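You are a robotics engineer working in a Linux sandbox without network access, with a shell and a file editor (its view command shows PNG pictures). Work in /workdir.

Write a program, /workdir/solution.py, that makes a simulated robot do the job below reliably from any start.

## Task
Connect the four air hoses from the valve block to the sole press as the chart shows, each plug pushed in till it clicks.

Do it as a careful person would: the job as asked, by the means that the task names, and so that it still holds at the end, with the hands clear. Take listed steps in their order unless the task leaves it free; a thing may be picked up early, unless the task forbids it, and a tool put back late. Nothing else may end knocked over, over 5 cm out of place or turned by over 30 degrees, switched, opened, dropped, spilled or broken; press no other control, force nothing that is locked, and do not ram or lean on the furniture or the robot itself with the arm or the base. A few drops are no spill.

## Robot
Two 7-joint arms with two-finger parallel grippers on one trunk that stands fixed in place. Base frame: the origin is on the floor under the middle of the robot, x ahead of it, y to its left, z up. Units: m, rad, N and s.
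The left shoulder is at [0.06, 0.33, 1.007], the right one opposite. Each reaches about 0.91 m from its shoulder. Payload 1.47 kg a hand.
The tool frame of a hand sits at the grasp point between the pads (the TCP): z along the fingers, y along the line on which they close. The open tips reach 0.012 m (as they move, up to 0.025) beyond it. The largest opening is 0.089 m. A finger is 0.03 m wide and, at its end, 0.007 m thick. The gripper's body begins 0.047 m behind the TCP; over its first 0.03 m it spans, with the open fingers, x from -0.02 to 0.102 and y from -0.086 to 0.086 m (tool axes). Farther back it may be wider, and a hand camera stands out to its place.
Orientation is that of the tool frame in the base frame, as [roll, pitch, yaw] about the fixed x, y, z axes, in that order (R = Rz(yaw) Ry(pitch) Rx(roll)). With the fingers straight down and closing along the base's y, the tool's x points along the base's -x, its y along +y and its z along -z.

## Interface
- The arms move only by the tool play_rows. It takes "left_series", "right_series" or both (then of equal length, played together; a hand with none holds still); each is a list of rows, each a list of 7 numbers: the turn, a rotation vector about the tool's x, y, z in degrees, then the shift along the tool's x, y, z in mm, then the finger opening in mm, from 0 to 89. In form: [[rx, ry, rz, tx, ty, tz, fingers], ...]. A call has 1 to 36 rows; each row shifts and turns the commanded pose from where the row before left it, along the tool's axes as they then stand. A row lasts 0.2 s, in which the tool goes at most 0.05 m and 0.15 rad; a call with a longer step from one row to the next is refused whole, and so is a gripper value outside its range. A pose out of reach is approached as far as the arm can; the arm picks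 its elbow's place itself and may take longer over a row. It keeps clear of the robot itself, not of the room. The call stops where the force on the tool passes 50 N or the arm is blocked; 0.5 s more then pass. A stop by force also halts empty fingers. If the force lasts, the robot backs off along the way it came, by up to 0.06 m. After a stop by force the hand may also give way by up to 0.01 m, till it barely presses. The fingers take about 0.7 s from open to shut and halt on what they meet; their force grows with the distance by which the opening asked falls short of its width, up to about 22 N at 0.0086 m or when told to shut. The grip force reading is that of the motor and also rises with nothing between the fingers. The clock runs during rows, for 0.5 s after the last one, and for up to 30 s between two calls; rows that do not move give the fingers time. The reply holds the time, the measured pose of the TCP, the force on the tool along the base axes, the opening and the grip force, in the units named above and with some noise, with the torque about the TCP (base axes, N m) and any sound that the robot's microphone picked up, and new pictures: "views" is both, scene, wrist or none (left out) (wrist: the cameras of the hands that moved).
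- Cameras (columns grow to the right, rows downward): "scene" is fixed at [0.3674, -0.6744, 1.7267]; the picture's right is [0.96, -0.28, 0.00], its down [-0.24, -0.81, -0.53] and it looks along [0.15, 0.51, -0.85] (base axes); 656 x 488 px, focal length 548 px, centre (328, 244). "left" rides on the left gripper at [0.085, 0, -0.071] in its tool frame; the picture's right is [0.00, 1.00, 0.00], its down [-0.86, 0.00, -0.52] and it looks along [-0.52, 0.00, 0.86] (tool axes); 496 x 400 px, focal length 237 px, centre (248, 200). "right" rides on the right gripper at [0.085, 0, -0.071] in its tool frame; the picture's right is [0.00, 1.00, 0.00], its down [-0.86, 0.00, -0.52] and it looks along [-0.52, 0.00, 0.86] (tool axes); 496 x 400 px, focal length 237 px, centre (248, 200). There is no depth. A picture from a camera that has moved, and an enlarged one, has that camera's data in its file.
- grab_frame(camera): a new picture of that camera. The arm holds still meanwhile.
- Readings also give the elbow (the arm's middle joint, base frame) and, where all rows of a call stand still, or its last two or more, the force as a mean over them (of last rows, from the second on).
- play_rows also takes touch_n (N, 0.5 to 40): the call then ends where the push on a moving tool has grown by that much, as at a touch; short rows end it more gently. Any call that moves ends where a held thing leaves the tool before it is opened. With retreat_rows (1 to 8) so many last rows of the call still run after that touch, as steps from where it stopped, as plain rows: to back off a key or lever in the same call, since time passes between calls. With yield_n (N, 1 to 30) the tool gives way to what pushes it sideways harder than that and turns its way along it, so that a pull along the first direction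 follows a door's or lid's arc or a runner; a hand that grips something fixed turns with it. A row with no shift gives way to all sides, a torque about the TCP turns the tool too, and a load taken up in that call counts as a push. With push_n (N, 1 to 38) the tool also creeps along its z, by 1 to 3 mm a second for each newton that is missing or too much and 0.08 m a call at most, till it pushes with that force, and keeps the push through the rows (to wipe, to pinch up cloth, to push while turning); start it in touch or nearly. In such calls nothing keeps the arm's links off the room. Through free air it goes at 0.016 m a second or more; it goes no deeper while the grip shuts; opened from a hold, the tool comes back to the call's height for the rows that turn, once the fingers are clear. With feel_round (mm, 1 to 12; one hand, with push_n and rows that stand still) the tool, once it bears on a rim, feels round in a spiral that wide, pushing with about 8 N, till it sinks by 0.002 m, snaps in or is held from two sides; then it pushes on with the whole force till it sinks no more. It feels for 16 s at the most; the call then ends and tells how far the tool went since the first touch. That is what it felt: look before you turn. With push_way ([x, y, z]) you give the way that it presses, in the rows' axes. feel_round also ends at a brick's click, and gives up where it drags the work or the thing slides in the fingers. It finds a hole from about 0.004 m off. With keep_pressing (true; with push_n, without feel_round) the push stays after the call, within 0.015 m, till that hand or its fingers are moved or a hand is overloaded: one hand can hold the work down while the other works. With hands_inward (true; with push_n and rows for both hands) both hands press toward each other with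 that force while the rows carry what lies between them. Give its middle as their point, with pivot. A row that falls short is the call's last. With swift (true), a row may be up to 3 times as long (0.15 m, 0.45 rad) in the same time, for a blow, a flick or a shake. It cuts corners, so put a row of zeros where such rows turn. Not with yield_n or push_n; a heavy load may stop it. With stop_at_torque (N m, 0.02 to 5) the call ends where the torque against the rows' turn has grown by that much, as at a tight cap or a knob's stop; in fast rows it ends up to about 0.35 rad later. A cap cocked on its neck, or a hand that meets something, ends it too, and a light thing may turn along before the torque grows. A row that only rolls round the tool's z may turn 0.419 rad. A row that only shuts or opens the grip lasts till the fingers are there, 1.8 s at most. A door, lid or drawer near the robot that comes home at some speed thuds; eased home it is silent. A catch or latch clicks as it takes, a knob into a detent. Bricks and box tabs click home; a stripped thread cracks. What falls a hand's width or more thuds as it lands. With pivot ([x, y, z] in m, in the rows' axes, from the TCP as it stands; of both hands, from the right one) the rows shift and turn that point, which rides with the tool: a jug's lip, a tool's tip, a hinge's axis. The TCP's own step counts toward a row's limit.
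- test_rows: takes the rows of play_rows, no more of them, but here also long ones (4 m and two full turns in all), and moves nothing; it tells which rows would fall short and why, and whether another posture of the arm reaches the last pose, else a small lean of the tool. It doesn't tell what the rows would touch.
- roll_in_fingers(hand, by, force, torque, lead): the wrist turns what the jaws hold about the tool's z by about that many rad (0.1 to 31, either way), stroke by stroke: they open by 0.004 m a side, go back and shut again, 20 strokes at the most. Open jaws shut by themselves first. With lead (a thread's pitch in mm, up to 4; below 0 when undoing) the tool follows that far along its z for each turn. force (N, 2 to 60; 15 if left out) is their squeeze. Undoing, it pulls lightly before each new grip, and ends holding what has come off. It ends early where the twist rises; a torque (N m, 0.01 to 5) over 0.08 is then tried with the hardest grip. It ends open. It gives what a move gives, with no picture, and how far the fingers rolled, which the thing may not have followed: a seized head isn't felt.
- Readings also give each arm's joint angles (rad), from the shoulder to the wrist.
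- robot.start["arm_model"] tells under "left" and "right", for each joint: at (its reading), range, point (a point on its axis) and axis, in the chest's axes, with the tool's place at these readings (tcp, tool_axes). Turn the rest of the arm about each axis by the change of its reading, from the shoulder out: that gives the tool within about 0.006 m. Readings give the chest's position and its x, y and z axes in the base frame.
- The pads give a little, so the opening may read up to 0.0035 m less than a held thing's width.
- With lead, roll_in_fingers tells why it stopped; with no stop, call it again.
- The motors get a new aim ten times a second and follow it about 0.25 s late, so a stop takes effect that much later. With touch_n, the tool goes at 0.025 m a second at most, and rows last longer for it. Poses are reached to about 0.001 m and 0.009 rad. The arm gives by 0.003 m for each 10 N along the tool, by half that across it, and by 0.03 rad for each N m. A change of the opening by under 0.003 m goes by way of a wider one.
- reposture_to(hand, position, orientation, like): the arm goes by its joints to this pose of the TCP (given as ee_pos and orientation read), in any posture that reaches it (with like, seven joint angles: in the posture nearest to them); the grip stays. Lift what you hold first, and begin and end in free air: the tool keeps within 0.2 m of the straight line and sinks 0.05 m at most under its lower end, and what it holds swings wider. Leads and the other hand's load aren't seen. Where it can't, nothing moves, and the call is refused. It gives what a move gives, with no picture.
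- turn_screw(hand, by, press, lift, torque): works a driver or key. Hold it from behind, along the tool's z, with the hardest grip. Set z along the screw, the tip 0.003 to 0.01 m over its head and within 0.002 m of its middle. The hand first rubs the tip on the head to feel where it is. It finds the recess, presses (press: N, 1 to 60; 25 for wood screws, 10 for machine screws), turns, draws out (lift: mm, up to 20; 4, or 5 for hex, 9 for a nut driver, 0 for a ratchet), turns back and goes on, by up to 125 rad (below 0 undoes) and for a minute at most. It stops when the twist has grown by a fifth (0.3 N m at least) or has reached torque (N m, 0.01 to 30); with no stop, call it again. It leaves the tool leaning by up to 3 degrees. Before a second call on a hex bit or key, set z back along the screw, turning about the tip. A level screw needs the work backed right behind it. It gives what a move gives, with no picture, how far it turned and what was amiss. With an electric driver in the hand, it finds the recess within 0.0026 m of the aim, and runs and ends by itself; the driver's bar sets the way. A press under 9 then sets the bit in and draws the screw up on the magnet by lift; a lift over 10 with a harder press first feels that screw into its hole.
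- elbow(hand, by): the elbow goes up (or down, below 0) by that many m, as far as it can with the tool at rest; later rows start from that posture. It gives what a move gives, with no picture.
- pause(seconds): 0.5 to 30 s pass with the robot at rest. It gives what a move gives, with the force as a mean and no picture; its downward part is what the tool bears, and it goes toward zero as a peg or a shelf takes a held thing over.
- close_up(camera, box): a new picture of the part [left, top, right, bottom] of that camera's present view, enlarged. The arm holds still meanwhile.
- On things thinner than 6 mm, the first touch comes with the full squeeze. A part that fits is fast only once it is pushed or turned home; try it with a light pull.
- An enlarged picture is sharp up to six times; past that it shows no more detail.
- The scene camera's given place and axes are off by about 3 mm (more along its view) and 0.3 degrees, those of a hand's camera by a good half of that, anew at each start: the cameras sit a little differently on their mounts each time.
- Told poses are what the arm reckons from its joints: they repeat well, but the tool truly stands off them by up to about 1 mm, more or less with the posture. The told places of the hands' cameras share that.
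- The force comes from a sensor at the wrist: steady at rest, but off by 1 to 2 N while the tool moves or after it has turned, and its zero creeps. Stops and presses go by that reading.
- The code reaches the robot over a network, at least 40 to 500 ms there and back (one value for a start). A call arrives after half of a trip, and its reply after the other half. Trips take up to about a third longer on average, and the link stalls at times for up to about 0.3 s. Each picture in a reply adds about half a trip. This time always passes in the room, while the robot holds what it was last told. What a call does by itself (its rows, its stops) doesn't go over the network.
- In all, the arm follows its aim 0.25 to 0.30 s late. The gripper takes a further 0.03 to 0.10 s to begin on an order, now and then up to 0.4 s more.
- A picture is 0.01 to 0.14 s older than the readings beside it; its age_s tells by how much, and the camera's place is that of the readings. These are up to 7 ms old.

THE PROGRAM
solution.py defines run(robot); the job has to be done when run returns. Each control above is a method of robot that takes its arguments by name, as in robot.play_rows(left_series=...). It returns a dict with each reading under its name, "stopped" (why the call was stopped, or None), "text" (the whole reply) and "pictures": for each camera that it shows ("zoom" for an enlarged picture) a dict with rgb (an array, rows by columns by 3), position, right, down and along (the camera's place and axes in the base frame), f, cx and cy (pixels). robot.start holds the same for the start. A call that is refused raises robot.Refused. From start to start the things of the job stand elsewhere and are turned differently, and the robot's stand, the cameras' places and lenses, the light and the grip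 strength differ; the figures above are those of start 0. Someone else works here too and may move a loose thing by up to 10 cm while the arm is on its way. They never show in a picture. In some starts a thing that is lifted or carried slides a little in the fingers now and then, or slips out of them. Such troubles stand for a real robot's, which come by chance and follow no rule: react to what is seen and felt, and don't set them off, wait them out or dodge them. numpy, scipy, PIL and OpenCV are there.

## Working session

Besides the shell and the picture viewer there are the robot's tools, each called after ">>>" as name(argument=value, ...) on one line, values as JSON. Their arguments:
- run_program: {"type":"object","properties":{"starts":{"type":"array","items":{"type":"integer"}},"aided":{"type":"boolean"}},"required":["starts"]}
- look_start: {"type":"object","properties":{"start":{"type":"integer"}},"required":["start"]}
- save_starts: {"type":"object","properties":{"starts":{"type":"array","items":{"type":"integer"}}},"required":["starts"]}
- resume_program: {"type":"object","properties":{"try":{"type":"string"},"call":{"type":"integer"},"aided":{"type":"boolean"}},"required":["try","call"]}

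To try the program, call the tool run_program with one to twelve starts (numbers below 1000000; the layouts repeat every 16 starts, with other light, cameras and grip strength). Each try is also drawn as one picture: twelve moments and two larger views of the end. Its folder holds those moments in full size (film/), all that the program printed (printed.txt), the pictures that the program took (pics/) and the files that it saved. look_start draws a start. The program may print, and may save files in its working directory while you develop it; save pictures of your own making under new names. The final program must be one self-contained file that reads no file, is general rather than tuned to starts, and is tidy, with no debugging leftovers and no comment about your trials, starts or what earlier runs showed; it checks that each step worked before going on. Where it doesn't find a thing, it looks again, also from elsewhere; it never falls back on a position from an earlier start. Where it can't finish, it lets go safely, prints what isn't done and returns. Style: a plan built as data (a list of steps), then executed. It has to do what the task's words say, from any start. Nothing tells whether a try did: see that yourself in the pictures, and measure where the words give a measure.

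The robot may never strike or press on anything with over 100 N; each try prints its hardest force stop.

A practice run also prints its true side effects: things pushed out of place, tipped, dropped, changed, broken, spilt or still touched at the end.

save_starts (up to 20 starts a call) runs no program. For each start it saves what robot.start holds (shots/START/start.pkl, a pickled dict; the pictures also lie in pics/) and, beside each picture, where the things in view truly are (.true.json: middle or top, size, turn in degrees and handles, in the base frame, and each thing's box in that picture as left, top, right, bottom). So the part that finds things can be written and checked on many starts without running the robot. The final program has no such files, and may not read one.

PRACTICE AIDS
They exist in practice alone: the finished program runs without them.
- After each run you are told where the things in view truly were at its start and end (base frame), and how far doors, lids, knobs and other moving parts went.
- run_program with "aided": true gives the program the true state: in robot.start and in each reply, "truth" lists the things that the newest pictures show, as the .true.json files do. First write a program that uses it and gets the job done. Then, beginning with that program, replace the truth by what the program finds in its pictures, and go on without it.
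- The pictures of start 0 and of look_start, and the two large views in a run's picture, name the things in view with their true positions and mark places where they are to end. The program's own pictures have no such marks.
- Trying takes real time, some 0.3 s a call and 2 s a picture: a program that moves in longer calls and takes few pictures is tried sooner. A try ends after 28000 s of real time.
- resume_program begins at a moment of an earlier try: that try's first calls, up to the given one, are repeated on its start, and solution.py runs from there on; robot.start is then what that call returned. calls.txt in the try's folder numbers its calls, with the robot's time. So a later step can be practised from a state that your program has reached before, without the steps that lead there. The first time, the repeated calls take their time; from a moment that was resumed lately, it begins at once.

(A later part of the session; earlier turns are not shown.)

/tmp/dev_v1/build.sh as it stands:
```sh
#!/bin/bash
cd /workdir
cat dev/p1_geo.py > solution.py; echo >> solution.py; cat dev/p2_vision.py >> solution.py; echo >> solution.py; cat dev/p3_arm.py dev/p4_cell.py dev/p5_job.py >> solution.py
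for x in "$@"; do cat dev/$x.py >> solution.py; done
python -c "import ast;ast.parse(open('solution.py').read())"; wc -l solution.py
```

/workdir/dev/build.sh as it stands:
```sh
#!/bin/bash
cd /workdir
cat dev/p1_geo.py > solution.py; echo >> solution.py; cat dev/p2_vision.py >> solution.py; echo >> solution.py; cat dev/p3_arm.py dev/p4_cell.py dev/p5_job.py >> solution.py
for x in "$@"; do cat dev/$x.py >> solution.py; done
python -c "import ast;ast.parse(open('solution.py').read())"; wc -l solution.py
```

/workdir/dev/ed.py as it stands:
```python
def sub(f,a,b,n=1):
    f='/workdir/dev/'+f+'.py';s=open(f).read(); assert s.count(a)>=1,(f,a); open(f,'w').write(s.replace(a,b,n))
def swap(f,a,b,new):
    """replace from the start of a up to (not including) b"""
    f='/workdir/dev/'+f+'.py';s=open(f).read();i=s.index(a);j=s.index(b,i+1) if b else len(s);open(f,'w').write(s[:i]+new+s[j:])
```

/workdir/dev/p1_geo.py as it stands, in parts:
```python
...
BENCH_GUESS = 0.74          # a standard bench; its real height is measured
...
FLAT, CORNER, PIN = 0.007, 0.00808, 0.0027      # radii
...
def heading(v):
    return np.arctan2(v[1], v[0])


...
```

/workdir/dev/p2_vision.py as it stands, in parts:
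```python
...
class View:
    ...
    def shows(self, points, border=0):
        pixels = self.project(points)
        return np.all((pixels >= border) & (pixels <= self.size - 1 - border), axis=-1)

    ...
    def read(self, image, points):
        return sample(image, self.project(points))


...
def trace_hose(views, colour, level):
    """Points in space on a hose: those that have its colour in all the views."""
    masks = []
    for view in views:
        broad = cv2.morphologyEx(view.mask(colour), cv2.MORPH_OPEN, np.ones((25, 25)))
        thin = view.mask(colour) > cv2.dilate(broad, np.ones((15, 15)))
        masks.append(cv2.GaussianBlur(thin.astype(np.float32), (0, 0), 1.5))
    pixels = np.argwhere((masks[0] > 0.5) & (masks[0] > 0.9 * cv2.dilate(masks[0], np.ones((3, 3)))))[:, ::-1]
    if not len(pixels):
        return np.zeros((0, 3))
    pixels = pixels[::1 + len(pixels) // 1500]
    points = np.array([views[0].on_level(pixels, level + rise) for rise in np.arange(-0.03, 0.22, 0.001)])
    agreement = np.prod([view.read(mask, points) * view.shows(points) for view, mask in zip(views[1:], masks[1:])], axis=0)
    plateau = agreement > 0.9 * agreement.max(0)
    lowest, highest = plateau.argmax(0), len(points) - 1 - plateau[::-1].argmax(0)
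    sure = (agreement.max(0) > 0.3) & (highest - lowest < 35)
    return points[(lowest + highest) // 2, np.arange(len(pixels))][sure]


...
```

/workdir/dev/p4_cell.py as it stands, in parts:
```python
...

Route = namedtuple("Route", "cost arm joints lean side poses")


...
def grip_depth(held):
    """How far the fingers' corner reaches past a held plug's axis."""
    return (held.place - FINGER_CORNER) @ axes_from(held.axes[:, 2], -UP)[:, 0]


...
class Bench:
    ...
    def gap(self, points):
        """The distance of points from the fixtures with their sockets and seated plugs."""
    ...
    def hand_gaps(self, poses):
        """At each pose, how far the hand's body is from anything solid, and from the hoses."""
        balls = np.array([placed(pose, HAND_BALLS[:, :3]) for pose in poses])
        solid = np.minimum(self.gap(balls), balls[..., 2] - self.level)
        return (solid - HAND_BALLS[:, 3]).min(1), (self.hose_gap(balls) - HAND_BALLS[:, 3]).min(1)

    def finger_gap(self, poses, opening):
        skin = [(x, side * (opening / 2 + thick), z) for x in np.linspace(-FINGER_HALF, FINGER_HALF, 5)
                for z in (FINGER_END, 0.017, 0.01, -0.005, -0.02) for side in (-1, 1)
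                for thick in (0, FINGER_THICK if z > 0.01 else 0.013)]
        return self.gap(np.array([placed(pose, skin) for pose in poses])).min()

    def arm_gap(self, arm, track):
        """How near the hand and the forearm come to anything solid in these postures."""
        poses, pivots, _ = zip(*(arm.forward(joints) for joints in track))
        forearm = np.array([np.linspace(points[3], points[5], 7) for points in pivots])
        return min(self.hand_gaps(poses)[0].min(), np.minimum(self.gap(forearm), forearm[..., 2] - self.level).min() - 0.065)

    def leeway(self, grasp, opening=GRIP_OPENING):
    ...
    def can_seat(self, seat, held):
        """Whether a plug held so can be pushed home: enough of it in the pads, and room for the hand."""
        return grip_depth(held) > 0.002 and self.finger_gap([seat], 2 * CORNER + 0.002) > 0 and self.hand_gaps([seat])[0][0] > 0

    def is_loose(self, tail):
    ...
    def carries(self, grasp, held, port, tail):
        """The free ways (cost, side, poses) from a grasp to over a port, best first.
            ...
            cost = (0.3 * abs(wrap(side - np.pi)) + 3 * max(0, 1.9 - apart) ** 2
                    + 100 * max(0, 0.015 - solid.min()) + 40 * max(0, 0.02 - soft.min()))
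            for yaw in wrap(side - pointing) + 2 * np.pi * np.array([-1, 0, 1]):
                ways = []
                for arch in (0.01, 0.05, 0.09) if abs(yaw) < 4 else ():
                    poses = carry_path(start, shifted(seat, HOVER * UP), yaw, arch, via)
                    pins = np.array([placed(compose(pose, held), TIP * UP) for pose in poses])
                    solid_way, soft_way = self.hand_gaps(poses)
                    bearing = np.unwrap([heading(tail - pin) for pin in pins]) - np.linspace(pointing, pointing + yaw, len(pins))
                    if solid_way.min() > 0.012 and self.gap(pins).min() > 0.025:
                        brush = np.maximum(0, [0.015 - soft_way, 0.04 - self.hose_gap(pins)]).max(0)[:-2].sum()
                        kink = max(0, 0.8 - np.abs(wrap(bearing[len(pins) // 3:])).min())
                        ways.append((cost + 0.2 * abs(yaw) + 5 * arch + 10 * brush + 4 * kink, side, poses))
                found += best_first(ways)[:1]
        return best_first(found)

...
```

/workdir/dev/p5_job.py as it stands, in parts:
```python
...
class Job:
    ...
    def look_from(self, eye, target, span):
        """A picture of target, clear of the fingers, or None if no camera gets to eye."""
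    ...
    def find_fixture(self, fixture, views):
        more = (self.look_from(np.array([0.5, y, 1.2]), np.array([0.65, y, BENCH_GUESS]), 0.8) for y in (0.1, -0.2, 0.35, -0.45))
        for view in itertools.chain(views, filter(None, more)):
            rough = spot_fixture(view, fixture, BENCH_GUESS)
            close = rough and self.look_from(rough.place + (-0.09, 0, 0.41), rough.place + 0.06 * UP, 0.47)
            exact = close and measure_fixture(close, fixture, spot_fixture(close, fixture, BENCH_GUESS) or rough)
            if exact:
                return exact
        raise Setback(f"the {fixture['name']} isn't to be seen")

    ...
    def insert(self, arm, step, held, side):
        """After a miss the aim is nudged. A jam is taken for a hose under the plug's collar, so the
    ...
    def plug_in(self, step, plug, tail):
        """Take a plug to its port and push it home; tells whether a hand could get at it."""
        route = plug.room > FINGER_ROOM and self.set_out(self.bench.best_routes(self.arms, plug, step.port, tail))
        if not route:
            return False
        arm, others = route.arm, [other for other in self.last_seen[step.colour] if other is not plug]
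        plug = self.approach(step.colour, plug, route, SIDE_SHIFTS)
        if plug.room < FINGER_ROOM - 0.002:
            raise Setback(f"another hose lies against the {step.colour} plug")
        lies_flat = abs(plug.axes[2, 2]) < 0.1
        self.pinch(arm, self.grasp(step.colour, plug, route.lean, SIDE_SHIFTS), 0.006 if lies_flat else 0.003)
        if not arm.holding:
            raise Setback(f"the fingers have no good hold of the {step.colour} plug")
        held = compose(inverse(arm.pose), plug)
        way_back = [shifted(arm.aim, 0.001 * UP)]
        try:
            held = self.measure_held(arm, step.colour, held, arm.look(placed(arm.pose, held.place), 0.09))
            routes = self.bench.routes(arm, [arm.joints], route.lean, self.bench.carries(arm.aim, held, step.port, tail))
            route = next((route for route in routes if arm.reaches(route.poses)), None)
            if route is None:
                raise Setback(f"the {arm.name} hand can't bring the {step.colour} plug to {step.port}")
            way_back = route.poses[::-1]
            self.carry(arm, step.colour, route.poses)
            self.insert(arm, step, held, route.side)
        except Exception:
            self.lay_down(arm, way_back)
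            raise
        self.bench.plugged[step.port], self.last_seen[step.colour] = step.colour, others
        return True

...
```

```bash
cd /workdir; python - <<'E'
import sys; sys.path.insert(0,'dev')
from ed import *
sub('p2_vision','''    agreement = np.prod([view.read(mask, points) * view.shows(points) for view, mask in zip(views[1:], masks[1:])], axis=0)
''','''    agreement = np.prod([view.read(mask, points) * view.shows(points)
                         for view, mask in zip(views[1:], masks[1:])], axis=0)
''')
sub('p4_cell','''        return min(self.hand_gaps(poses)[0].min(), np.minimum(self.gap(forearm), forearm[..., 2] - self.level).min() - 0.065)
''','''        solid = np.minimum(self.gap(forearm), forearm[..., 2] - self.level)
        return min(self.hand_gaps(poses)[0].min(), solid.min() - FOREARM_RADIUS)
''')
sub('p4_cell','''
Route = namedtuple''','''FOREARM_RADIUS = 0.065

Route = namedtuple''')
sub('p4_cell','''        return grip_depth(held) > 0.002 and self.finger_gap([seat], 2 * CORNER + 0.002) > 0 and self.hand_gaps([seat])[0][0] > 0
''','''        room = min(self.finger_gap([seat], 2 * CORNER + 0.002), self.hand_gaps([seat])[0][0])
        return grip_depth(held) > 0.002 and room > 0
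''')
sub('p4_cell','''                    bearing = np.unwrap([heading(tail - pin) for pin in pins]) - np.linspace(pointing, pointing + yaw, len(pins))
''','''                    bearing = heading((tail - pins).T) - np.linspace(pointing, pointing + yaw, len(pins))
''')
sub('p5_job','''        more = (self.look_from(np.array([0.5, y, 1.2]), np.array([0.65, y, BENCH_GUESS]), 0.8) for y in (0.1, -0.2, 0.35, -0.45))
''','''        more = (self.look_from(np.array([0.5, y, 1.2]), np.array([0.65, y, BENCH_GUESS]), 0.8)
                for y in (0.1, -0.2, 0.35, -0.45))
''')
sub('p5_job','''            routes = self.bench.routes(arm, [arm.joints], route.lean, self.bench.carries(arm.aim, held, step.port, tail))
''','''            carries = self.bench.carries(arm.aim, held, step.port, tail)
            routes = self.bench.routes(arm, [arm.joints], route.lean, carries)
''')
E
bash dev/build.sh hook
cat > dev/check.sh <<'E'
#!/bin/bash
for d in /workdir/runs/$1*; do echo "== $(basename $d): snaps $(grep -c 'HEARD.*snap' $d/trace.txt); $(grep 'push_home' $d/trace.txt | awk '{print substr($NF,1,1)}' | tr -d '\n'); steps $(grep -c STEP $d/trace.txt); $(grep 'HEARD' $d/trace.txt | grep -v 'HEARD snap \[' | tr '\n' ' ')"; done
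E
```

```text
1695 solution.py
```

>>> run_program(starts=[58,74,32,33,34,35,36,37,39,45,46,47])

```text
start 58: the program ran to its end; ended at 2002 s after 945 calls; force stops 0; side effects: none; picture: runs/032_start58/film.png
truly, at the start (base frame, m): green air hose middle [0.511, -0.036, 0.744]; green hose plug middle [0.488, 0.231, 0.747], turned 97.0 degrees; green hose plug middle [0.553, -0.3, 0.747], turned 27.0 degrees; red air hose middle [0.584, 0.066, 0.743]; red hose plug middle [0.601, 0.263, 0.747], turned -148.0 degrees; red hose plug middle [0.569, -0.131, 0.747], turned -125.0 degrees; blue air hose middle [0.531, -0.255, 0.745]; blue hose plug middle [0.47, 0.036, 0.747], turned 178.0 degrees; blue hose plug middle [0.586, -0.546, 0.747], turned 37.0 degrees; yellow air hose middle [0.53, -0.254, 0.749]; yellow hose plug middle [0.526, -0.048, 0.747], turned 179.0 degrees; yellow hose plug middle [0.557, -0.46, 0.747], turned 7.0 degrees
truly, at the end (base frame, m): green air hose middle [0.692, -0.036, 0.862]; green hose plug middle [0.654, 0.187, 0.811], turned -52.0 degrees; green hose plug middle [0.799, -0.239, 0.829], turned 149.0 degrees; red air hose middle [0.687, 0.135, 0.799]; red hose plug middle [0.653, 0.14, 0.811], turned 121.0 degrees; red hose plug middle [0.688, 0.02, 0.775], turned 90.0 degrees; blue air hose middle [0.649, -0.155, 0.86]; blue hose plug middle [0.653, 0.089, 0.812], turned -73.0 degrees; blue hose plug middle [0.714, -0.383, 0.826], turned -9.0 degrees; yellow air hose middle [0.656, -0.101, 0.858]; yellow hose plug middle [0.654, 0.04, 0.812], turned 114.0 degrees; yellow hose plug middle [0.621, -0.239, 0.83], turned 15.0 degrees
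Setback: the right fingers shut on nothing.
Setback: the left hand fell short.
Setback: the left hand fell short.
Setback: the left hand is caught.
Setback: the left hand is caught.
Setback: the left hand is caught.
Not done: red to HEEL.
calls 945 clock 2002.1 real 1687

start 74: the program ran to its end; ended at 768 s after 420 calls; force stops 0; side effects: none; picture: runs/032_start74/film.png
truly, at the start (base frame, m): green air hose middle [0.511, -0.036, 0.744]; green hose plug middle [0.488, 0.231, 0.747], turned 97.0 degrees; green hose plug middle [0.553, -0.3, 0.747], turned 27.0 degrees; red air hose middle [0.584, 0.066, 0.743]; red hose plug middle [0.601, 0.263, 0.747], turned -148.0 degrees; red hose plug middle [0.569, -0.131, 0.747], turned -125.0 degrees; blue air hose middle [0.531, -0.255, 0.745]; blue hose plug middle [0.47, 0.036, 0.747], turned 178.0 degrees; blue hose plug middle [0.586, -0.546, 0.747], turned 37.0 degrees; yellow air hose middle [0.53, -0.254, 0.749]; yellow hose plug middle [0.526, -0.048, 0.747], turned 179.0 degrees; yellow hose plug middle [0.557, -0.46, 0.747], turned 7.0 degrees
truly, at the end (base frame, m): green air hose middle [0.702, -0.026, 0.857]; green hose plug middle [0.654, 0.188, 0.811], turned 10.0 degrees; green hose plug middle [0.8, -0.24, 0.826], turned 170.0 degrees; red air hose middle [0.658, 0.022, 0.866]; red hose plug middle [0.654, 0.14, 0.811], turned -69.0 degrees; red hose plug middle [0.71, -0.068, 0.828], turned -72.0 degrees; blue air hose middle [0.674, -0.148, 0.859]; blue hose plug middle [0.655, 0.089, 0.811], turned -131.0 degrees; blue hose plug middle [0.713, -0.382, 0.828], turned -9.0 degrees; yellow air hose middle [0.676, -0.113, 0.854]; yellow hose plug middle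 [0.655, 0.037, 0.811], turned 158.0 degrees; yellow hose plug middle [0.62, -0.24, 0.827], turned 6.0 degrees
All four hoses are connected.
calls 420 clock 767.7 real 889

start 32: the program ran to its end; ended at 792 s after 486 calls; force stops 0; side effects: none; picture: runs/032_start32/film.png
truly, at the start (base frame, m): green air hose middle [0.513, 0.108, 0.743]; green hose plug middle [0.475, 0.364, 0.747], turned -6.0 degrees; green hose plug middle [0.55, -0.151, 0.747], turned -8.0 degrees; red air hose middle [0.566, 0.103, 0.743]; red hose plug middle [0.566, 0.3, 0.747], turned -139.0 degrees; red hose plug middle [0.565, -0.095, 0.747], turned -127.0 degrees; blue air hose middle [0.48, 0.001, 0.743]; blue hose plug middle [0.534, 0.293, 0.747], turned 176.0 degrees; blue hose plug middle [0.456, -0.293, 0.747], turned 148.0 degrees; yellow air hose middle [0.523, -0.271, 0.743]; yellow hose plug middle [0.506, -0.064, 0.747], turned -132.0 degrees; yellow hose plug middle [0.539, -0.479, 0.747], turned -146.0 degrees
truly, at the end (base frame, m): green air hose middle [0.733, 0.026, 0.87]; green hose plug middle [0.654, 0.239, 0.811], turned -39.0 degrees; green hose plug middle [0.8, -0.19, 0.827], turned -160.0 degrees; red air hose middle [0.708, 0.081, 0.837]; red hose plug middle [0.654, 0.19, 0.812], turned -59.0 degrees; red hose plug middle [0.71, -0.017, 0.826], turned -120.0 degrees; blue air hose middle [0.716, -0.1, 0.854]; blue hose plug middle [0.654, 0.139, 0.811], turned -60.0 degrees; blue hose plug middle [0.714, -0.334, 0.826], turned -150.0 degrees; yellow air hose middle [0.68, -0.052, 0.86]; yellow hose plug middle [0.654, 0.09, 0.81], turned -80.0 degrees; yellow hose plug middle [0.62, -0.19, 0.827], turned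 -120.0 degrees
All four hoses are connected.
calls 486 clock 791.9 real 952

start 33: the program ran to its end; ended at 649 s after 327 calls; force stops 0; side effects: none; picture: runs/032_start33/film.png
truly, at the start (base frame, m): green air hose middle [0.45, -0.089, 0.743]; green hose plug middle [0.449, 0.178, 0.747], turned -3.0 degrees; green hose plug middle [0.454, -0.357, 0.747], turned 2.0 degrees; red air hose middle [0.55, 0.031, 0.743]; red hose plug middle [0.551, 0.229, 0.747], turned -143.0 degrees; red hose plug middle [0.55, -0.167, 0.747], turned -121.0 degrees; blue air hose middle [0.471, -0.182, 0.743]; blue hose plug middle [0.488, 0.115, 0.747], turned 167.0 degrees; blue hose plug middle [0.454, -0.48, 0.747], turned 168.0 degrees; yellow air hose middle [0.511, -0.204, 0.743]; yellow hose plug middle [0.51, 0.003, 0.747], turned -137.0 degrees; yellow hose plug middle [0.511, -0.412, 0.747], turned -150.0 degrees
truly, at the end (base frame, m): green air hose middle [0.729, -0.022, 0.877]; green hose plug middle [0.654, 0.189, 0.81], turned 120.0 degrees; green hose plug middle [0.799, -0.24, 0.827], turned -159.0 degrees; red air hose middle [0.719, 0.053, 0.882]; red hose plug middle [0.654, 0.14, 0.81], turned -50.0 degrees; red hose plug middle [0.71, -0.067, 0.827], turned -101.0 degrees; blue air hose middle [0.645, -0.158, 0.84]; blue hose plug middle [0.654, 0.088, 0.811], turned 48.0 degrees; blue hose plug middle [0.714, -0.383, 0.826], turned -138.0 degrees; yellow air hose middle [0.652, -0.096, 0.901]; yellow hose plug middle [0.654, 0.04, 0.811], turned -30.0 degrees; yellow hose plug middle [0.621, -0.24, 0.827], turned -131.0 degrees
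All four hoses are connected.
calls 327 clock 649.0 real 661

start 34: the program ran to its end; ended at 1183 s after 548 calls; force stops 0; side effects: none; picture: runs/032_start34/film.png
truly, at the start (base frame, m): green air hose middle [0.374, 0.172, 0.744]; green hose plug middle [0.416, 0.435, 0.747], turned -149.0 degrees; green hose plug middle [0.33, -0.09, 0.747], turned 24.0 degrees; red air hose middle [0.466, 0.222, 0.743]; red hose plug middle [0.464, 0.42, 0.747], turned -142.0 degrees; red hose plug middle [0.469, 0.025, 0.747], turned -120.0 degrees; blue air hose middle [0.379, -0.053, 0.743]; blue hose plug middle [0.407, 0.241, 0.748], turned -105.0 degrees; blue hose plug middle [0.371, -0.351, 0.747], turned -170.0 degrees; yellow air hose middle [0.414, -0.218, 0.743]; yellow hose plug middle [0.403, -0.011, 0.747], turned -134.0 degrees; yellow hose plug middle [0.424, -0.426, 0.747], turned -147.0 degrees
truly, at the end (base frame, m): green air hose middle [0.609, 0.12, 0.862]; green hose plug middle [0.554, 0.339, 0.81], turned -163.0 degrees; green hose plug middle [0.7, -0.09, 0.826], turned -40.0 degrees; red air hose middle [0.618, 0.197, 0.861]; red hose plug middle [0.553, 0.29, 0.811], turned -39.0 degrees; red hose plug middle [0.611, 0.083, 0.827], turned -160.0 degrees; blue air hose middle [0.569, 0.0, 0.841]; blue hose plug middle [0.554, 0.24, 0.811], turned -50.0 degrees; blue hose plug middle [0.613, -0.232, 0.827], turned -134.0 degrees; yellow air hose middle [0.53, 0.036, 0.837]; yellow hose plug middle [0.554, 0.19, 0.812], turned -31.0 degrees; yellow hose plug middle [0.52, -0.09, 0.826], turned -140.0 degrees
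Setback: the right fingers shut on nothing.
Setback: the left hand is caught.
All four hoses are connected.
calls 546 clock 1183.2 real 1244

start 35: the program ran to its end; ended at 717 s after 389 calls; force stops 0; side effects: none; picture: runs/032_start35/film.png
truly, at the start (base frame, m): green air hose middle [0.5, 0.262, 0.747]; green hose plug middle [0.458, 0.513, 0.747], turned 1.0 degrees; green hose plug middle [0.411, 0.11, 0.747], turned 83.0 degrees; red air hose middle [0.567, 0.292, 0.743]; red hose plug middle [0.566, 0.49, 0.747], turned -147.0 degrees; red hose plug middle [0.567, 0.094, 0.747], turned -146.0 degrees; blue air hose middle [0.479, 0.117, 0.743]; blue hose plug middle [0.509, 0.412, 0.748], turned -102.0 degrees; blue hose plug middle [0.455, -0.18, 0.747], turned 175.0 degrees; yellow air hose middle [0.574, 0.025, 0.743]; yellow hose plug middle [0.579, 0.233, 0.747], turned -148.0 degrees; yellow hose plug middle [0.569, -0.183, 0.747], turned -157.0 degrees
truly, at the end (base frame, m): green air hose middle [0.704, 0.171, 0.862]; green hose plug middle [0.654, 0.389, 0.811], turned 149.0 degrees; green hose plug middle [0.801, -0.039, 0.827], turned 1.0 degrees; red air hose middle [0.655, 0.237, 0.889]; red hose plug middle [0.654, 0.34, 0.811], turned -44.0 degrees; red hose plug middle [0.71, 0.133, 0.827], turned -141.0 degrees; blue air hose middle [0.645, 0.044, 0.853]; blue hose plug middle [0.654, 0.289, 0.811], turned -41.0 degrees; blue hose plug middle [0.713, -0.182, 0.829], turned -127.0 degrees; yellow air hose middle [0.632, 0.09, 0.897]; yellow hose plug middle [0.654, 0.24, 0.81], turned -70.0 degrees; yellow hose plug middle [0.62, -0.04, 0.826], turned -112.0 degrees
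All four hoses are connected.
calls 389 clock 717.4 real 844

start 36: the program ran to its end; ended at 925 s after 429 calls; force stops 0; side effects: none; picture: runs/032_start36/film.png
truly, at the start (base frame, m): green air hose middle [0.482, 0.152, 0.743]; green hose plug middle [0.453, 0.418, 0.747], turned -31.0 degrees; green hose plug middle [0.516, -0.112, 0.747], turned -11.0 degrees; red air hose middle [0.519, 0.236, 0.743]; red hose plug middle [0.519, 0.434, 0.747], turned -141.0 degrees; red hose plug middle [0.521, 0.038, 0.747], turned -119.0 degrees; blue air hose middle [0.446, 0.0, 0.743]; blue hose plug middle [0.448, 0.298, 0.747], turned 173.0 degrees; blue hose plug middle [0.444, -0.298, 0.747], turned 13.0 degrees; yellow air hose middle [0.489, -0.237, 0.747]; yellow hose plug middle [0.575, -0.051, 0.763], turned 155.0 degrees; yellow hose plug middle [0.44, -0.436, 0.747], turned -139.0 degrees
truly, at the end (base frame, m): green air hose middle [0.684, 0.077, 0.873]; green hose plug middle [0.604, 0.289, 0.81], turned -43.0 degrees; green hose plug middle [0.75, -0.14, 0.826], turned -159.0 degrees; red air hose middle [0.669, 0.136, 0.851]; red hose plug middle [0.604, 0.24, 0.811], turned -54.0 degrees; red hose plug middle [0.66, 0.033, 0.826], turned -164.0 degrees; blue air hose middle [0.593, -0.06, 0.839]; blue hose plug middle [0.604, 0.189, 0.812], turned -51.0 degrees; blue hose plug middle [0.664, -0.282, 0.827], turned -169.0 degrees; yellow air hose middle [0.607, 0.006, 0.875]; yellow hose plug middle [0.604, 0.14, 0.81], turned -161.0 degrees; yellow hose plug middle [0.571, -0.14, 0.827], turned -120.0 degrees
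All four hoses are connected.
calls 429 clock 924.7 real 869

start 37: the program ran to its end; ended at 708 s after 349 calls; force stops 0; side effects: none; picture: runs/032_start37/film.png
truly, at the start (base frame, m): green air hose middle [0.349, 0.234, 0.743]; green hose plug middle [0.372, 0.501, 0.747], turned -8.0 degrees; green hose plug middle [0.327, -0.033, 0.747], turned -3.0 degrees; red air hose middle [0.453, 0.248, 0.743]; red hose plug middle [0.463, 0.446, 0.747], turned -146.0 degrees; red hose plug middle [0.445, 0.051, 0.747], turned -123.0 degrees; blue air hose middle [0.399, 0.152, 0.743]; blue hose plug middle [0.414, 0.45, 0.747], turned 167.0 degrees; blue hose plug middle [0.383, -0.145, 0.747], turned 168.0 degrees; yellow air hose middle [0.465, 0.001, 0.743]; yellow hose plug middle [0.487, 0.208, 0.747], turned -143.0 degrees; yellow hose plug middle [0.442, -0.205, 0.747], turned -156.0 degrees
truly, at the end (base frame, m): green air hose middle [0.632, 0.177, 0.875]; green hose plug middle [0.554, 0.39, 0.81], turned -50.0 degrees; green hose plug middle [0.7, -0.04, 0.827], turned -160.0 degrees; red air hose middle [0.626, 0.234, 0.87]; red hose plug middle [0.554, 0.34, 0.81], turned -52.0 degrees; red hose plug middle [0.61, 0.133, 0.827], turned 149.0 degrees; blue air hose middle [0.607, 0.055, 0.874]; blue hose plug middle [0.554, 0.29, 0.81], turned -40.0 degrees; blue hose plug middle [0.614, -0.183, 0.828], turned -131.0 degrees; yellow air hose middle [0.575, 0.101, 0.879]; yellow hose plug middle [0.554, 0.24, 0.81], turned -68.0 degrees; yellow hose plug middle [0.52, -0.04, 0.827], turned -110.0 degrees
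All four hoses are connected.
calls 348 clock 707.4 real 719

start 39: the program ran to its end; ended at 968 s after 430 calls; force stops 0; side effects: none; picture: runs/032_start39/film.png
truly, at the start (base frame, m): green air hose middle [0.492, 0.117, 0.744]; green hose plug middle [0.543, 0.377, 0.747], turned 148.0 degrees; green hose plug middle [0.385, -0.127, 0.747], turned -42.0 degrees; red air hose middle [0.485, 0.102, 0.743]; red hose plug middle [0.518, 0.297, 0.747], turned -152.0 degrees; red hose plug middle [0.453, -0.093, 0.747], turned -136.0 degrees; blue air hose middle [0.435, -0.064, 0.743]; blue hose plug middle [0.445, 0.234, 0.747], turned 167.0 degrees; blue hose plug middle [0.426, -0.362, 0.747], turned 157.0 degrees; yellow air hose middle [0.47, -0.291, 0.744]; yellow hose plug middle [0.342, -0.133, 0.747], turned 0.0 degrees; yellow hose plug middle [0.532, -0.484, 0.747], turned -170.0 degrees
truly, at the end (base frame, m): green air hose middle [0.663, 0.072, 0.866]; green hose plug middle [0.604, 0.288, 0.812], turned -51.0 degrees; green hose plug middle [0.75, -0.139, 0.827], turned 111.0 degrees; red air hose middle [0.599, 0.128, 0.86]; red hose plug middle [0.604, 0.24, 0.811], turned 8.0 degrees; red hose plug middle [0.66, 0.033, 0.826], turned -130.0 degrees; blue air hose middle [0.594, -0.058, 0.842]; blue hose plug middle [0.604, 0.189, 0.81], turned -60.0 degrees; blue hose plug middle [0.663, -0.282, 0.828], turned -136.0 degrees; yellow air hose middle [0.57, -0.006, 0.866]; yellow hose plug middle [0.604, 0.139, 0.812], turned 130.0 degrees; yellow hose plug middle [0.569, -0.14, 0.827], turned -91.0 degrees
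All four hoses are connected.
calls 430 clock 967.3 real 911

start 45: the program ran to its end; ended at 826 s after 393 calls; force stops 0; side effects: none; picture: runs/032_start45/film.png
truly, at the start (base frame, m): green air hose middle [0.49, 0.058, 0.744]; green hose plug middle [0.47, 0.323, 0.747], turned -27.0 degrees; green hose plug middle [0.508, -0.207, 0.747], turned 125.0 degrees; red air hose middle [0.485, 0.326, 0.743]; red hose plug middle [0.457, 0.522, 0.747], turned -135.0 degrees; red hose plug middle [0.514, 0.13, 0.747], turned -124.0 degrees; blue air hose middle [0.441, 0.085, 0.743]; blue hose plug middle [0.434, 0.383, 0.747], turned 174.0 degrees; blue hose plug middle [0.447, -0.213, 0.747], turned 175.0 degrees; yellow air hose middle [0.521, -0.153, 0.743]; yellow hose plug middle [0.46, 0.042, 0.747], turned -126.0 degrees; yellow hose plug middle [0.552, -0.358, 0.747], turned -146.0 degrees
truly, at the end (base frame, m): green air hose middle [0.652, 0.169, 0.859]; green hose plug middle [0.604, 0.389, 0.811], turned -37.0 degrees; green hose plug middle [0.749, -0.039, 0.827], turned -99.0 degrees; red air hose middle [0.61, 0.213, 0.841]; red hose plug middle [0.604, 0.339, 0.812], turned -41.0 degrees; red hose plug middle [0.66, 0.133, 0.827], turned -149.0 degrees; blue air hose middle [0.659, 0.052, 0.853]; blue hose plug middle [0.604, 0.29, 0.811], turned -41.0 degrees; blue hose plug middle [0.664, -0.183, 0.826], turned -130.0 degrees; yellow air hose middle [0.59, 0.078, 0.848]; yellow hose plug middle [0.604, 0.239, 0.811], turned -123.0 degrees; yellow hose plug middle [0.571, -0.039, 0.827], turned -112.0 degrees
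All four hoses are connected.
calls 390 clock 825.7 real 830

start 46: the program ran to its end; ended at 853 s after 415 calls; force stops 0; side effects: none; picture: runs/032_start46/film.png
truly, at the start (base frame, m): green air hose middle [0.471, 0.012, 0.743]; green hose plug middle [0.473, 0.277, 0.747], turned 91.0 degrees; green hose plug middle [0.402, -0.238, 0.747], turned -29.0 degrees; red air hose middle [0.516, 0.065, 0.743]; red hose plug middle [0.526, 0.262, 0.747], turned -129.0 degrees; red hose plug middle [0.497, -0.131, 0.748], turned -103.0 degrees; blue air hose middle [0.504, -0.192, 0.744]; blue hose plug middle [0.491, 0.103, 0.748], turned -93.0 degrees; blue hose plug middle [0.528, -0.489, 0.747], turned -171.0 degrees; yellow air hose middle [0.5, -0.185, 0.745]; yellow hose plug middle [0.523, 0.018, 0.747], turned -4.0 degrees; yellow hose plug middle [0.498, -0.39, 0.747], turned -143.0 degrees
truly, at the end (base frame, m): green air hose middle [0.682, -0.025, 0.87]; green hose plug middle [0.604, 0.189, 0.812], turned -60.0 degrees; green hose plug middle [0.75, -0.24, 0.827], turned -159.0 degrees; red air hose middle [0.61, 0.028, 0.849]; red hose plug middle [0.604, 0.14, 0.811], turned 1.0 degrees; red hose plug middle [0.66, -0.067, 0.827], turned 152.0 degrees; blue air hose middle [0.595, -0.161, 0.826]; blue hose plug middle [0.604, 0.089, 0.811], turned -15.0 degrees; blue hose plug middle [0.664, -0.382, 0.827], turned -138.0 degrees; yellow air hose middle [0.567, -0.101, 0.834]; yellow hose plug middle [0.604, 0.039, 0.813], turned -25.0 degrees; yellow hose plug middle [0.57, -0.239, 0.829], turned -122.0 degrees
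Setback: the red hose is caught.
All four hoses are connected.
calls 415 clock 852.5 real 938

start 47: the program ran to its end; ended at 744 s after 385 calls; force stops 0; side effects: none; picture: runs/032_start47/film.png
truly, at the start (base frame, m): green air hose middle [0.4, 0.018, 0.743]; green hose plug middle [0.404, 0.285, 0.747], turned -4.0 degrees; green hose plug middle [0.398, -0.25, 0.747], turned 1.0 degrees; red air hose middle [0.495, 0.069, 0.743]; red hose plug middle [0.491, 0.267, 0.747], turned 99.0 degrees; red hose plug middle [0.496, -0.129, 0.747], turned 172.0 degrees; blue air hose middle [0.483, -0.151, 0.747]; blue hose plug middle [0.436, 0.142, 0.747], turned 171.0 degrees; blue hose plug middle [0.513, -0.446, 0.747], turned 116.0 degrees; yellow air hose middle [0.477, -0.211, 0.748]; yellow hose plug middle [0.478, -0.007, 0.748], turned -82.0 degrees; yellow hose plug middle [0.461, -0.417, 0.747], turned -168.0 degrees
truly, at the end (base frame, m): green air hose middle [0.676, 0.025, 0.885]; green hose plug middle [0.604, 0.239, 0.811], turned -40.0 degrees; green hose plug middle [0.75, -0.189, 0.827], turned -160.0 degrees; red air hose middle [0.671, 0.091, 0.896]; red hose plug middle [0.604, 0.19, 0.811], turned -50.0 degrees; red hose plug middle [0.66, -0.017, 0.827], turned -150.0 degrees; blue air hose middle [0.597, -0.113, 0.858]; blue hose plug middle [0.604, 0.138, 0.812], turned 47.0 degrees; blue hose plug middle [0.663, -0.333, 0.828], turned -137.0 degrees; yellow air hose middle [0.577, -0.054, 0.839]; yellow hose plug middle [0.604, 0.09, 0.811], turned -90.0 degrees; yellow hose plug middle [0.57, -0.19, 0.827], turned -129.0 degrees
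Setback: another hose lies against the yellow plug.
Setback: another hose lies against the yellow plug.
All four hoses are connected.
calls 385 clock 743.5 real 792
```

```bash
cd /workdir; bash dev/check.sh 032
```

```text
== 032_start32: snaps 8; hhhhhjjhhh; steps 11; 
== 032_start33: snaps 8; hhhhhhhh; steps 8; 
== 032_start34: snaps 9; hhhhhmmhhhh; steps 18;    #427 play_rows stopped in row 8 (left hand): the force on the tool changed by as much as was asked; the commanded pose now lies on the row's line, as far along as the tool got HEARD pop [] 
== 032_start35: snaps 8; hhhhhhhh; steps 12; 
== 032_start36: snaps 8; hhhhhhhh; steps 13; 
== 032_start37: snaps 8; hhhhhhhh; steps 10; 
== 032_start39: snaps 8; hhhhhhhh; steps 11; 
== 032_start45: snaps 8; hhhhhhhh; steps 12; 
== 032_start46: snaps 8; hhhhhhhh; steps 13; 
== 032_start47: snaps 8; hhhhhhhh; steps 11; 
== 032_start58: snaps 8; hhhhhhhhh; steps 29;    #771 play_rows stopped in row 7 (right hand): the force on the tool changed by as much as was asked; the commanded pose now lies on the row's line, as far along as the tool got HEARD pop []    #775 play_rows None HEARD pop [] 
== 032_start74: snaps 8; hhhhhhhh; steps 15; 
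```

```bash
cd /workdir; mkdir -p dev/v032; cp dev/p*.py dev/v032/; wc -l dev/p*.py; cat dev/p4_cell.py
```

```text
  150 dev/p1_geo.py
  471 dev/p2_vision.py
  178 dev/p3_arm.py
  281 dev/p4_cell.py
  528 dev/p5_job.py
 1608 total

# ---------------------------------------------------------------- the work place

LEANS = np.radians((45, 53, 38))        # of the fingers against the plug's axis
GRIP_STATION = 0.003                    # where along the plug the fingers' corner passes its axis
GRIP_DEPTH = 0.006                      # and by how much
DEEP_GRIP = 0.008
GRIP_OPENING = 0.024
SIDE_SHIFTS = [(0, 0), (0.0025, 0), (-0.0025, 0)]      # of a grasp, across and along the plug
BODY_SHIFTS = [(aside, along) for along in (0, 0.006, -0.006) for aside, _ in SIDE_SHIFTS]
NECK_SHIFTS = [(2 * aside, -0.032) for aside, _ in SIDE_SHIFTS]
FINGER_ROOM = GRIP_OPENING / 2 + FINGER_THICK
FINGER_CORNER = np.array([-FINGER_HALF, 0, FINGER_END])
PIN_LENGTH = TIP - COLLAR
ARCH_LOSS = 0.1                         # of a hose's reach, as it rises from an upright plug
STROKE = 0.04                           # by which the fingertips rake a plug
STRIP = -0.19                           # the free strip before the fixtures, from the press's middle
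STAGING, LOOKOUT, LIFT, HOVER = 0.26, 0.13, 0.07, 0.05      # heights over a grasp or a seat

# The hand behind the fingers as balls (x, y, z, radius) in tool axes.
HAND_BALLS = np.array(
    [(0, side * y, z, r) for side in (-1, 1) for y, z, r in ((25, -25, 17), (42, -48, 22), (22, -70, 28))]
    + [(0, 0, -100, 44), (0, 0, -138, 48), (0, 0, -178, 42), (0, 0, -220, 48), (0, 0, -265, 55),
       (-47, 0, -100, 27), (92, 0, -82, 21), (68, 0, -100, 12), (48, 0, -116, 12)]) / 1000
FOREARM_RADIUS = 0.065

Route = namedtuple("Route", "cost arm joints lean side poses")


def grasp_for(plug, lean, depth=GRIP_DEPTH):
    """The tool pose that takes a lying plug, leaning back over its hose (below 0: over its pin)."""
    lying = axes_from(np.sign(lean) * plug.axes[:, 2], UP)
    axes = lying @ turn(-abs(lean) * LEFT)
    station = np.interp(abs(lean), (max(LEANS), np.pi / 2), (GRIP_STATION, -FINGER_HALF))
    return Pose(plug.place + lying @ (-depth, 0, station) - axes @ FINGER_CORNER, axes)


def lookout_for(arm, grasp):
    """The pose over a grasp from which the camera sees the plug clear of the fingers."""
    return arm.drawn_in(shifted(grasp, LOOKOUT * UP + 0.04 * np.cross(grasp.axes[:, 1], UP)))


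def descents(arm, grasp):
    """The tracks of joint angles on which an arm gets from high over a grasp down to it."""
    high = arm.drawn_in(shifted(grasp, STAGING * UP))
    way = [high] + subdivide(high, [lookout_for(arm, grasp), shifted(grasp, LIFT * UP), grasp], 0.04)
    return list(filter(None, (arm.follow(joints, way) for joints in arm.postures(high))))


def held_at(lean, depth):
    """The pose in the hand of a plug that is taken so."""
    plug = Pose(np.zeros(3), axes_from(AHEAD, UP))
    return compose(inverse(grasp_for(plug, lean, depth)), plug)


def seat_for(socket, held, side):
    """The tool pose, with the hand toward the heading side, at which a held plug is home."""
    axes = axes_from(-UP, toward(side)) @ axes_from(held.axes[:, 2], -UP).T
    return Pose(socket - axes @ placed(held, COLLAR * UP), axes)


def in_pads(held):
    """A plug's pose in the hand once the pads have squeezed it into their middle."""
    return Pose(held.place * (1, 0, 1), axes_from(held.axes[:, 2] * (1, 0, 1), held.axes[:, 0]))


def grip_depth(held):
    """How far the fingers' corner reaches past a held plug's axis."""
    return (held.place - FINGER_CORNER) @ axes_from(held.axes[:, 2], -UP)[:, 0]


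def carry_path(start, end, yaw, arch, via=()):
    """The poses from start to end, turning by yaw about the vertical and passing arch over the end."""
    corners = np.array([start.place, *via, end.place])[:, :2]
    run = np.r_[0, np.cumsum(length(np.diff(corners, axis=0)))]
    count = 2 + int(max(run[-1] / 0.025, np.hypot(yaw, np.pi / 2) / 0.09))
    unturned = Pose(end.place, turn(-yaw * UP) @ end.axes)
    top = max(start.place[2], end.place[2] + arch)
    poses = []
    for part in np.linspace(0, 1, count):
        place = [np.interp(part * run[-1], run, column) for column in corners.T]
        height = np.interp(part, (0, 0.25, 0.85, 1), (start.place[2], top, top, end.place[2]))
        poses.append(Pose(np.r_[place, height], turn(part * yaw * UP) @ between(start, unturned, part).axes))
    return poses


class Bench:
    """The fixtures, what is plugged into them, and the ways of a hand among them."""

    def __init__(self, valves, press):
        self.level = (valves.place[2] + press.place[2]) / 2
        self.fixtures = [(VALVE_BLOCK, valves), (SOLE_PRESS, press)]
        self.ports = {name: placed(pose, port) for fixture, pose in self.fixtures
                      for name, port in fixture["ports"].items()}
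        self.plugged = {}           # port: colour
        self.strip = compose(press, Pose(np.array([STRIP, 0.17, FLAT]), np.eye(3)))

    def gap(self, points):
        """The distance of points from the fixtures with their sockets and seated plugs."""
        tops = [port + (COLLAR - BOOT) * (name in self.plugged) * UP for name, port in self.ports.items()]
        off = points[..., None, :] - tops
        gaps = [np.hypot(*np.maximum(0, [length(off[..., :2]) - SOCKET_RADIUS, off[..., 2]])).min(-1)]
        for fixture, pose in self.fixtures:
            x0, x1, y0, y1, top = np.array(fixture["boxes"]).T
            x, y, z = np.moveaxis(placed(inverse(pose), points)[..., None], -2, 0)
            outside = np.maximum(0, [np.maximum(x0 - x, x - x1), np.maximum(y0 - y, y - y1), z - top])
            gaps.append(np.linalg.norm(outside, axis=0).min(-1))
        return np.min(gaps, axis=0)

    def hose_gap(self, points):
        """The distance of points from where the connected hoses roughly hang."""
        line = [np.zeros((1, 3))]
        for first, last in itertools.combinations(self.plugged, 2):
            if self.plugged[first] == self.plugged[last]:
                line += [np.linspace(self.ports[first], self.ports[last], 25) + rise * UP for rise in (0.04, 0.07)]
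        return length(points[..., None, :] - np.concatenate(line)).min(-1)

    def hand_gaps(self, poses):
        """At each pose, how far the hand's body is from anything solid, and from the hoses."""
        balls = np.array([placed(pose, HAND_BALLS[:, :3]) for pose in poses])
        solid = np.minimum(self.gap(balls), balls[..., 2] - self.level)
        return (solid - HAND_BALLS[:, 3]).min(1), (self.hose_gap(balls) - HAND_BALLS[:, 3]).min(1)

    def finger_gap(self, poses, opening):
        skin = [(x, side * (opening / 2 + thick), z) for x in np.linspace(-FINGER_HALF, FINGER_HALF, 5)
                for z in (FINGER_END, 0.017, 0.01, -0.005, -0.02) for side in (-1, 1)
                for thick in (0, FINGER_THICK if z > 0.01 else 0.013)]
        return self.gap(np.array([placed(pose, skin) for pose in poses])).min()

    def arm_gap(self, arm, track):
        """How near the hand and the forearm come to anything solid in these postures."""
        poses, pivots, _ = zip(*(arm.forward(joints) for joints in track))
        forearm = np.array([np.linspace(points[3], points[5], 7) for points in pivots])
        solid = np.minimum(self.gap(forearm), forearm[..., 2] - self.level)
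        return min(self.hand_gaps(poses)[0].min(), solid.min() - FOREARM_RADIUS)

    def leeway(self, grasp, opening=GRIP_OPENING):
        """How far the fingers and the hand stay from anything solid on their way down to a grasp."""
        way = [shifted(grasp, rise * UP) for rise in (0.004, 0.015, 0.04, 0.08)]
        return min(self.finger_gap(way, opening), self.hand_gaps(way)[0].min() / 2)

    def free_grasp(self, plug, lean, shifts, least=0.001):
        """The grasp for a plug, with one of the shifts where a fixture is near; None if there is no room."""
        axes = axes_from(plug.axes[:, 2], UP)
        grasps = [shifted(grasp_for(plug, lean), axes @ (0, *shift)) for shift in shifts]
        leeways = np.minimum([self.leeway(grasp) for grasp in grasps], 0.004)
        best = np.argmax(leeways - 0.06 * length(shifts) + (leeways > 0.001))
        return grasps[best] if leeways[best] > least else None

    def can_seat(self, seat, held):
        """Whether a plug held so can be pushed home: enough of it in the pads, and room for the hand."""
        room = min(self.finger_gap([seat], 2 * CORNER + 0.002), self.hand_gaps([seat])[0][0])
        return grip_depth(held) > 0.002 and room > 0

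    def is_loose(self, tail):
        return all(length(tail - self.ports[name]) > 0.001 for name in self.plugged)

    def detour(self, start, socket, tail):
        """Where to draw a hose first, so that its loose tail isn't dragged in among the fixtures."""
        span, via = length(tail - start), []
        dragged = socket + (span - ARCH_LOSS) * unit(tail - socket)
        if self.is_loose(tail) and self.gap(np.r_[dragged[:2], tail[2]]) < 0.07:
            first, last = placed(inverse(self.strip), [start, tail])[:, 1]
            for distance in np.arange(0.02, 0.42, 0.01):
                if length(tail - socket) < span - 0.7 * ARCH_LOSS:
                    return via
                via = [placed(self.strip, (-0.02, first + distance * np.sign(first - last), 0))]
                tail = via[0] + min(span, length(tail - via[0])) * unit(tail - via[0])
        return []

    def carries(self, grasp, held, port, tail):
        """The free ways (cost, side, poses) from a grasp to over a port, best first.

        tail is where the hose leads; the hand stays on the other side of the plug.
        """
        socket, start = self.ports[port], shifted(grasp, LIFT * UP)
        via = self.detour(grasp.place, socket, tail)
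        pointing = heading(grasp.axes @ held.axes[:, 2])
        found = []
        for side in np.radians(np.arange(90, 271, 10)):
            seat = seat_for(socket, held, side)
            solid, soft = self.hand_gaps([seat, shifted(seat, 0.04 * UP), shifted(seat, -0.06 * seat.axes[:, 2])])
            if solid.min() < 0.004:
                continue
            apart = abs(wrap(heading(tail - socket) - side))
            cost = (0.3 * abs(wrap(side - np.pi)) + 3 * max(0, 1.9 - apart) ** 2
                    + 100 * max(0, 0.015 - solid.min()) + 40 * max(0, 0.02 - soft.min()))
            for yaw in wrap(side - pointing) + 2 * np.pi * np.array([-1, 0, 1]):
                ways = []
                for arch in (0.01, 0.05, 0.09) if abs(yaw) < 4 else ():
                    poses = carry_path(start, shifted(seat, HOVER * UP), yaw, arch, via)
                    pins = np.array([placed(compose(pose, held), TIP * UP) for pose in poses])
                    solid_way, soft_way = self.hand_gaps(poses)
                    bearing = heading((tail - pins).T) - np.linspace(pointing, pointing + yaw, len(pins))
                    if solid_way.min() > 0.012 and self.gap(pins).min() > 0.025:
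                        brush = np.maximum(0, [0.015 - soft_way, 0.04 - self.hose_gap(pins)]).max(0)[:-2].sum()
                        kink = max(0, 0.8 - np.abs(wrap(bearing[len(pins) // 3:])).min())
                        ways.append((cost + 0.2 * abs(yaw) + 5 * arch + 10 * brush + 4 * kink, side, poses))
                found += best_first(ways)[:1]
        return best_first(found)

    def routes(self, arm, descent, lean, carries):
        """The carries that this arm can make at the end of this descent, best first."""
        found = []
        for cost, side, poses in carries:
            if found and cost > min(route.cost for route in found) + 0.5:
                break
            track = arm.follow(descent[-1], poses + [shifted(poses[-1], -(HOVER + 0.01) * UP)])
            if track and self.arm_gap(arm, track[-2::-4]) > 0.01:
                strain = max(map(arm.strain, descent + track)) + arm.strain(track[-1])
                jerk = np.abs(np.diff(descent + track[1:-1], axis=0)).max()
                found.append(Route(cost + strain + 3 * jerk, arm, descent[0], lean, side, poses))
        return best_first(found)

    def best_routes(self, arms, plug, port, tail):
        """The best route for each hand, lean and posture that can take this plug to the port."""
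        found = []
        for rank, lean in enumerate(LEANS):
            grasp = self.free_grasp(plug, lean, SIDE_SHIFTS)
            carries = grasp and self.carries(grasp, held_at(lean, GRIP_DEPTH), port, tail)
            for arm in arms if carries else ():
                for descent in descents(arm, grasp):
                    routes = self.routes(arm, descent, lean, carries)
                    found += [route._replace(cost=route.cost + rank) for route in routes[:1]]
            if found and min(route.cost for route in found) < 5:
                break
        return best_first(found)

    def rests(self, plug, tail, lead, clutter):
        """Poses on the free strip for a plug, about lead away from its tail, the best first."""
        grid = itertools.product(np.arange(-0.05, 0.035, 0.01), np.arange(-0.5, 0.51, 0.02), (0,))
        spots = placed(self.strip, list(grid))
        ways = unit((spots - tail) * (0.3, 1, 0))
        bodies = spots + np.array([-0.015, 0, 0.015])[:, None, None] * ways
        room = KDTree(np.r_[clutter, [-UP]]).query(bodies)[0].min(0)
        beyond = length(spots - tail) - max(length(plug.place - tail), length(lead))
        cost = (0.5 * length(spots - plug.place) + np.abs(beyond + 0.02)
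                + 40 * np.maximum(0, beyond) * (not self.is_loose(tail))
                + 30 * np.maximum(0, 0.026 - room) + 5 * np.maximum(0, 0.045 - room)
                + 10 * np.maximum(0, 0.04 - self.gap(spots))
                + 4 * np.maximum(0, 0.09 - self.gap(spots + 0.08 * UP))
                + 4 * np.maximum(0, 0.12 - (spots - tail) @ unit(lead)))
        return [Pose(spots[k], axes_from(ways[k], UP)) for k in cost.argsort()[[0, 2, 6]]]

    def removals(self, arms, plug, rests, shifts):
        """The routes that lift an awkward plug from any side to over one of the rests, best first."""
        found = []
        for lean in np.radians((88, -88, 70, -70, 50, -50, 40)):
            grasp = self.free_grasp(plug, lean, shifts)
            if grasp is None:
                continue
            start = shifted(grasp, LIFT * UP)
            hold = compose(inverse(Pose(plug.place, axes_from(plug.axes[:, 2], UP))), grasp)
            risk = (25 * max(0, 0.02 - self.hand_gaps([grasp, start])[1].min()) - 0.7 * abs(lean)
                    + 150 * max(0, 0.007 - self.leeway(grasp))
                    + 15 * length(grasp.place - grasp_for(plug, lean).place))
            ways = []
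            for rest in rests:
                end = shifted(compose(rest, hold), LIFT * UP)
                yaw = wrap(heading(rest.axes[:, 2]) - heading(plug.axes[:, 2]))
                paths = [carry_path(start, end, yaw, arch) for arch in (0, 0.05, 0.1)]
                ways += [poses for poses in paths if self.finger_gap(poses[1:], GRIP_OPENING) > 0.008][:1]
            for arm in arms if ways else ():
                for descent, (rank, poses) in itertools.product(descents(arm, grasp), enumerate(ways)):
                    track = arm.follow(descent[-1], poses + [shifted(poses[-1], -LIFT * UP)])
                    if track and self.arm_gap(arm, (descent + track)[::3]) > 0:
                        cost = max(map(arm.strain, descent + track)) + risk + 0.3 * rank
                        found.append(Route(cost, arm, descent[0], lean, None, poses))
        return best_first(found)

    def strokes(self, arms, plug):
        """The routes on which shut fingers draw across a plug's top and away from the fixtures, best first."""
        top, found = plug.place + (FLAT + FINGER_END) * UP, []
        for angle, start in itertools.product(np.radians(np.arange(0, 360, 20)), (-0.005, 0.003, 0.011)):
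            way = toward(angle)
            poses = [Pose(top + (start + run) * way, axes_from(-UP, way)) for run in np.linspace(0, STROKE, 4)]
            if min(self.leeway(pose, 0) for pose in poses) > 0.001:
                found.append((start - min(0.03, self.gap(plug.place + 0.7 * STROKE * way)) + 0.003 * way[0]
                              + 0.02 * abs(way @ plug.axes[:, 2]), poses))
        return [Route(cost, arm, descent[0], None, None, poses) for cost, poses in best_first(found)[:3]
                for arm in arms for descent in descents(arm, poses[0]) if arm.follow(descent[-1], poses)]
```

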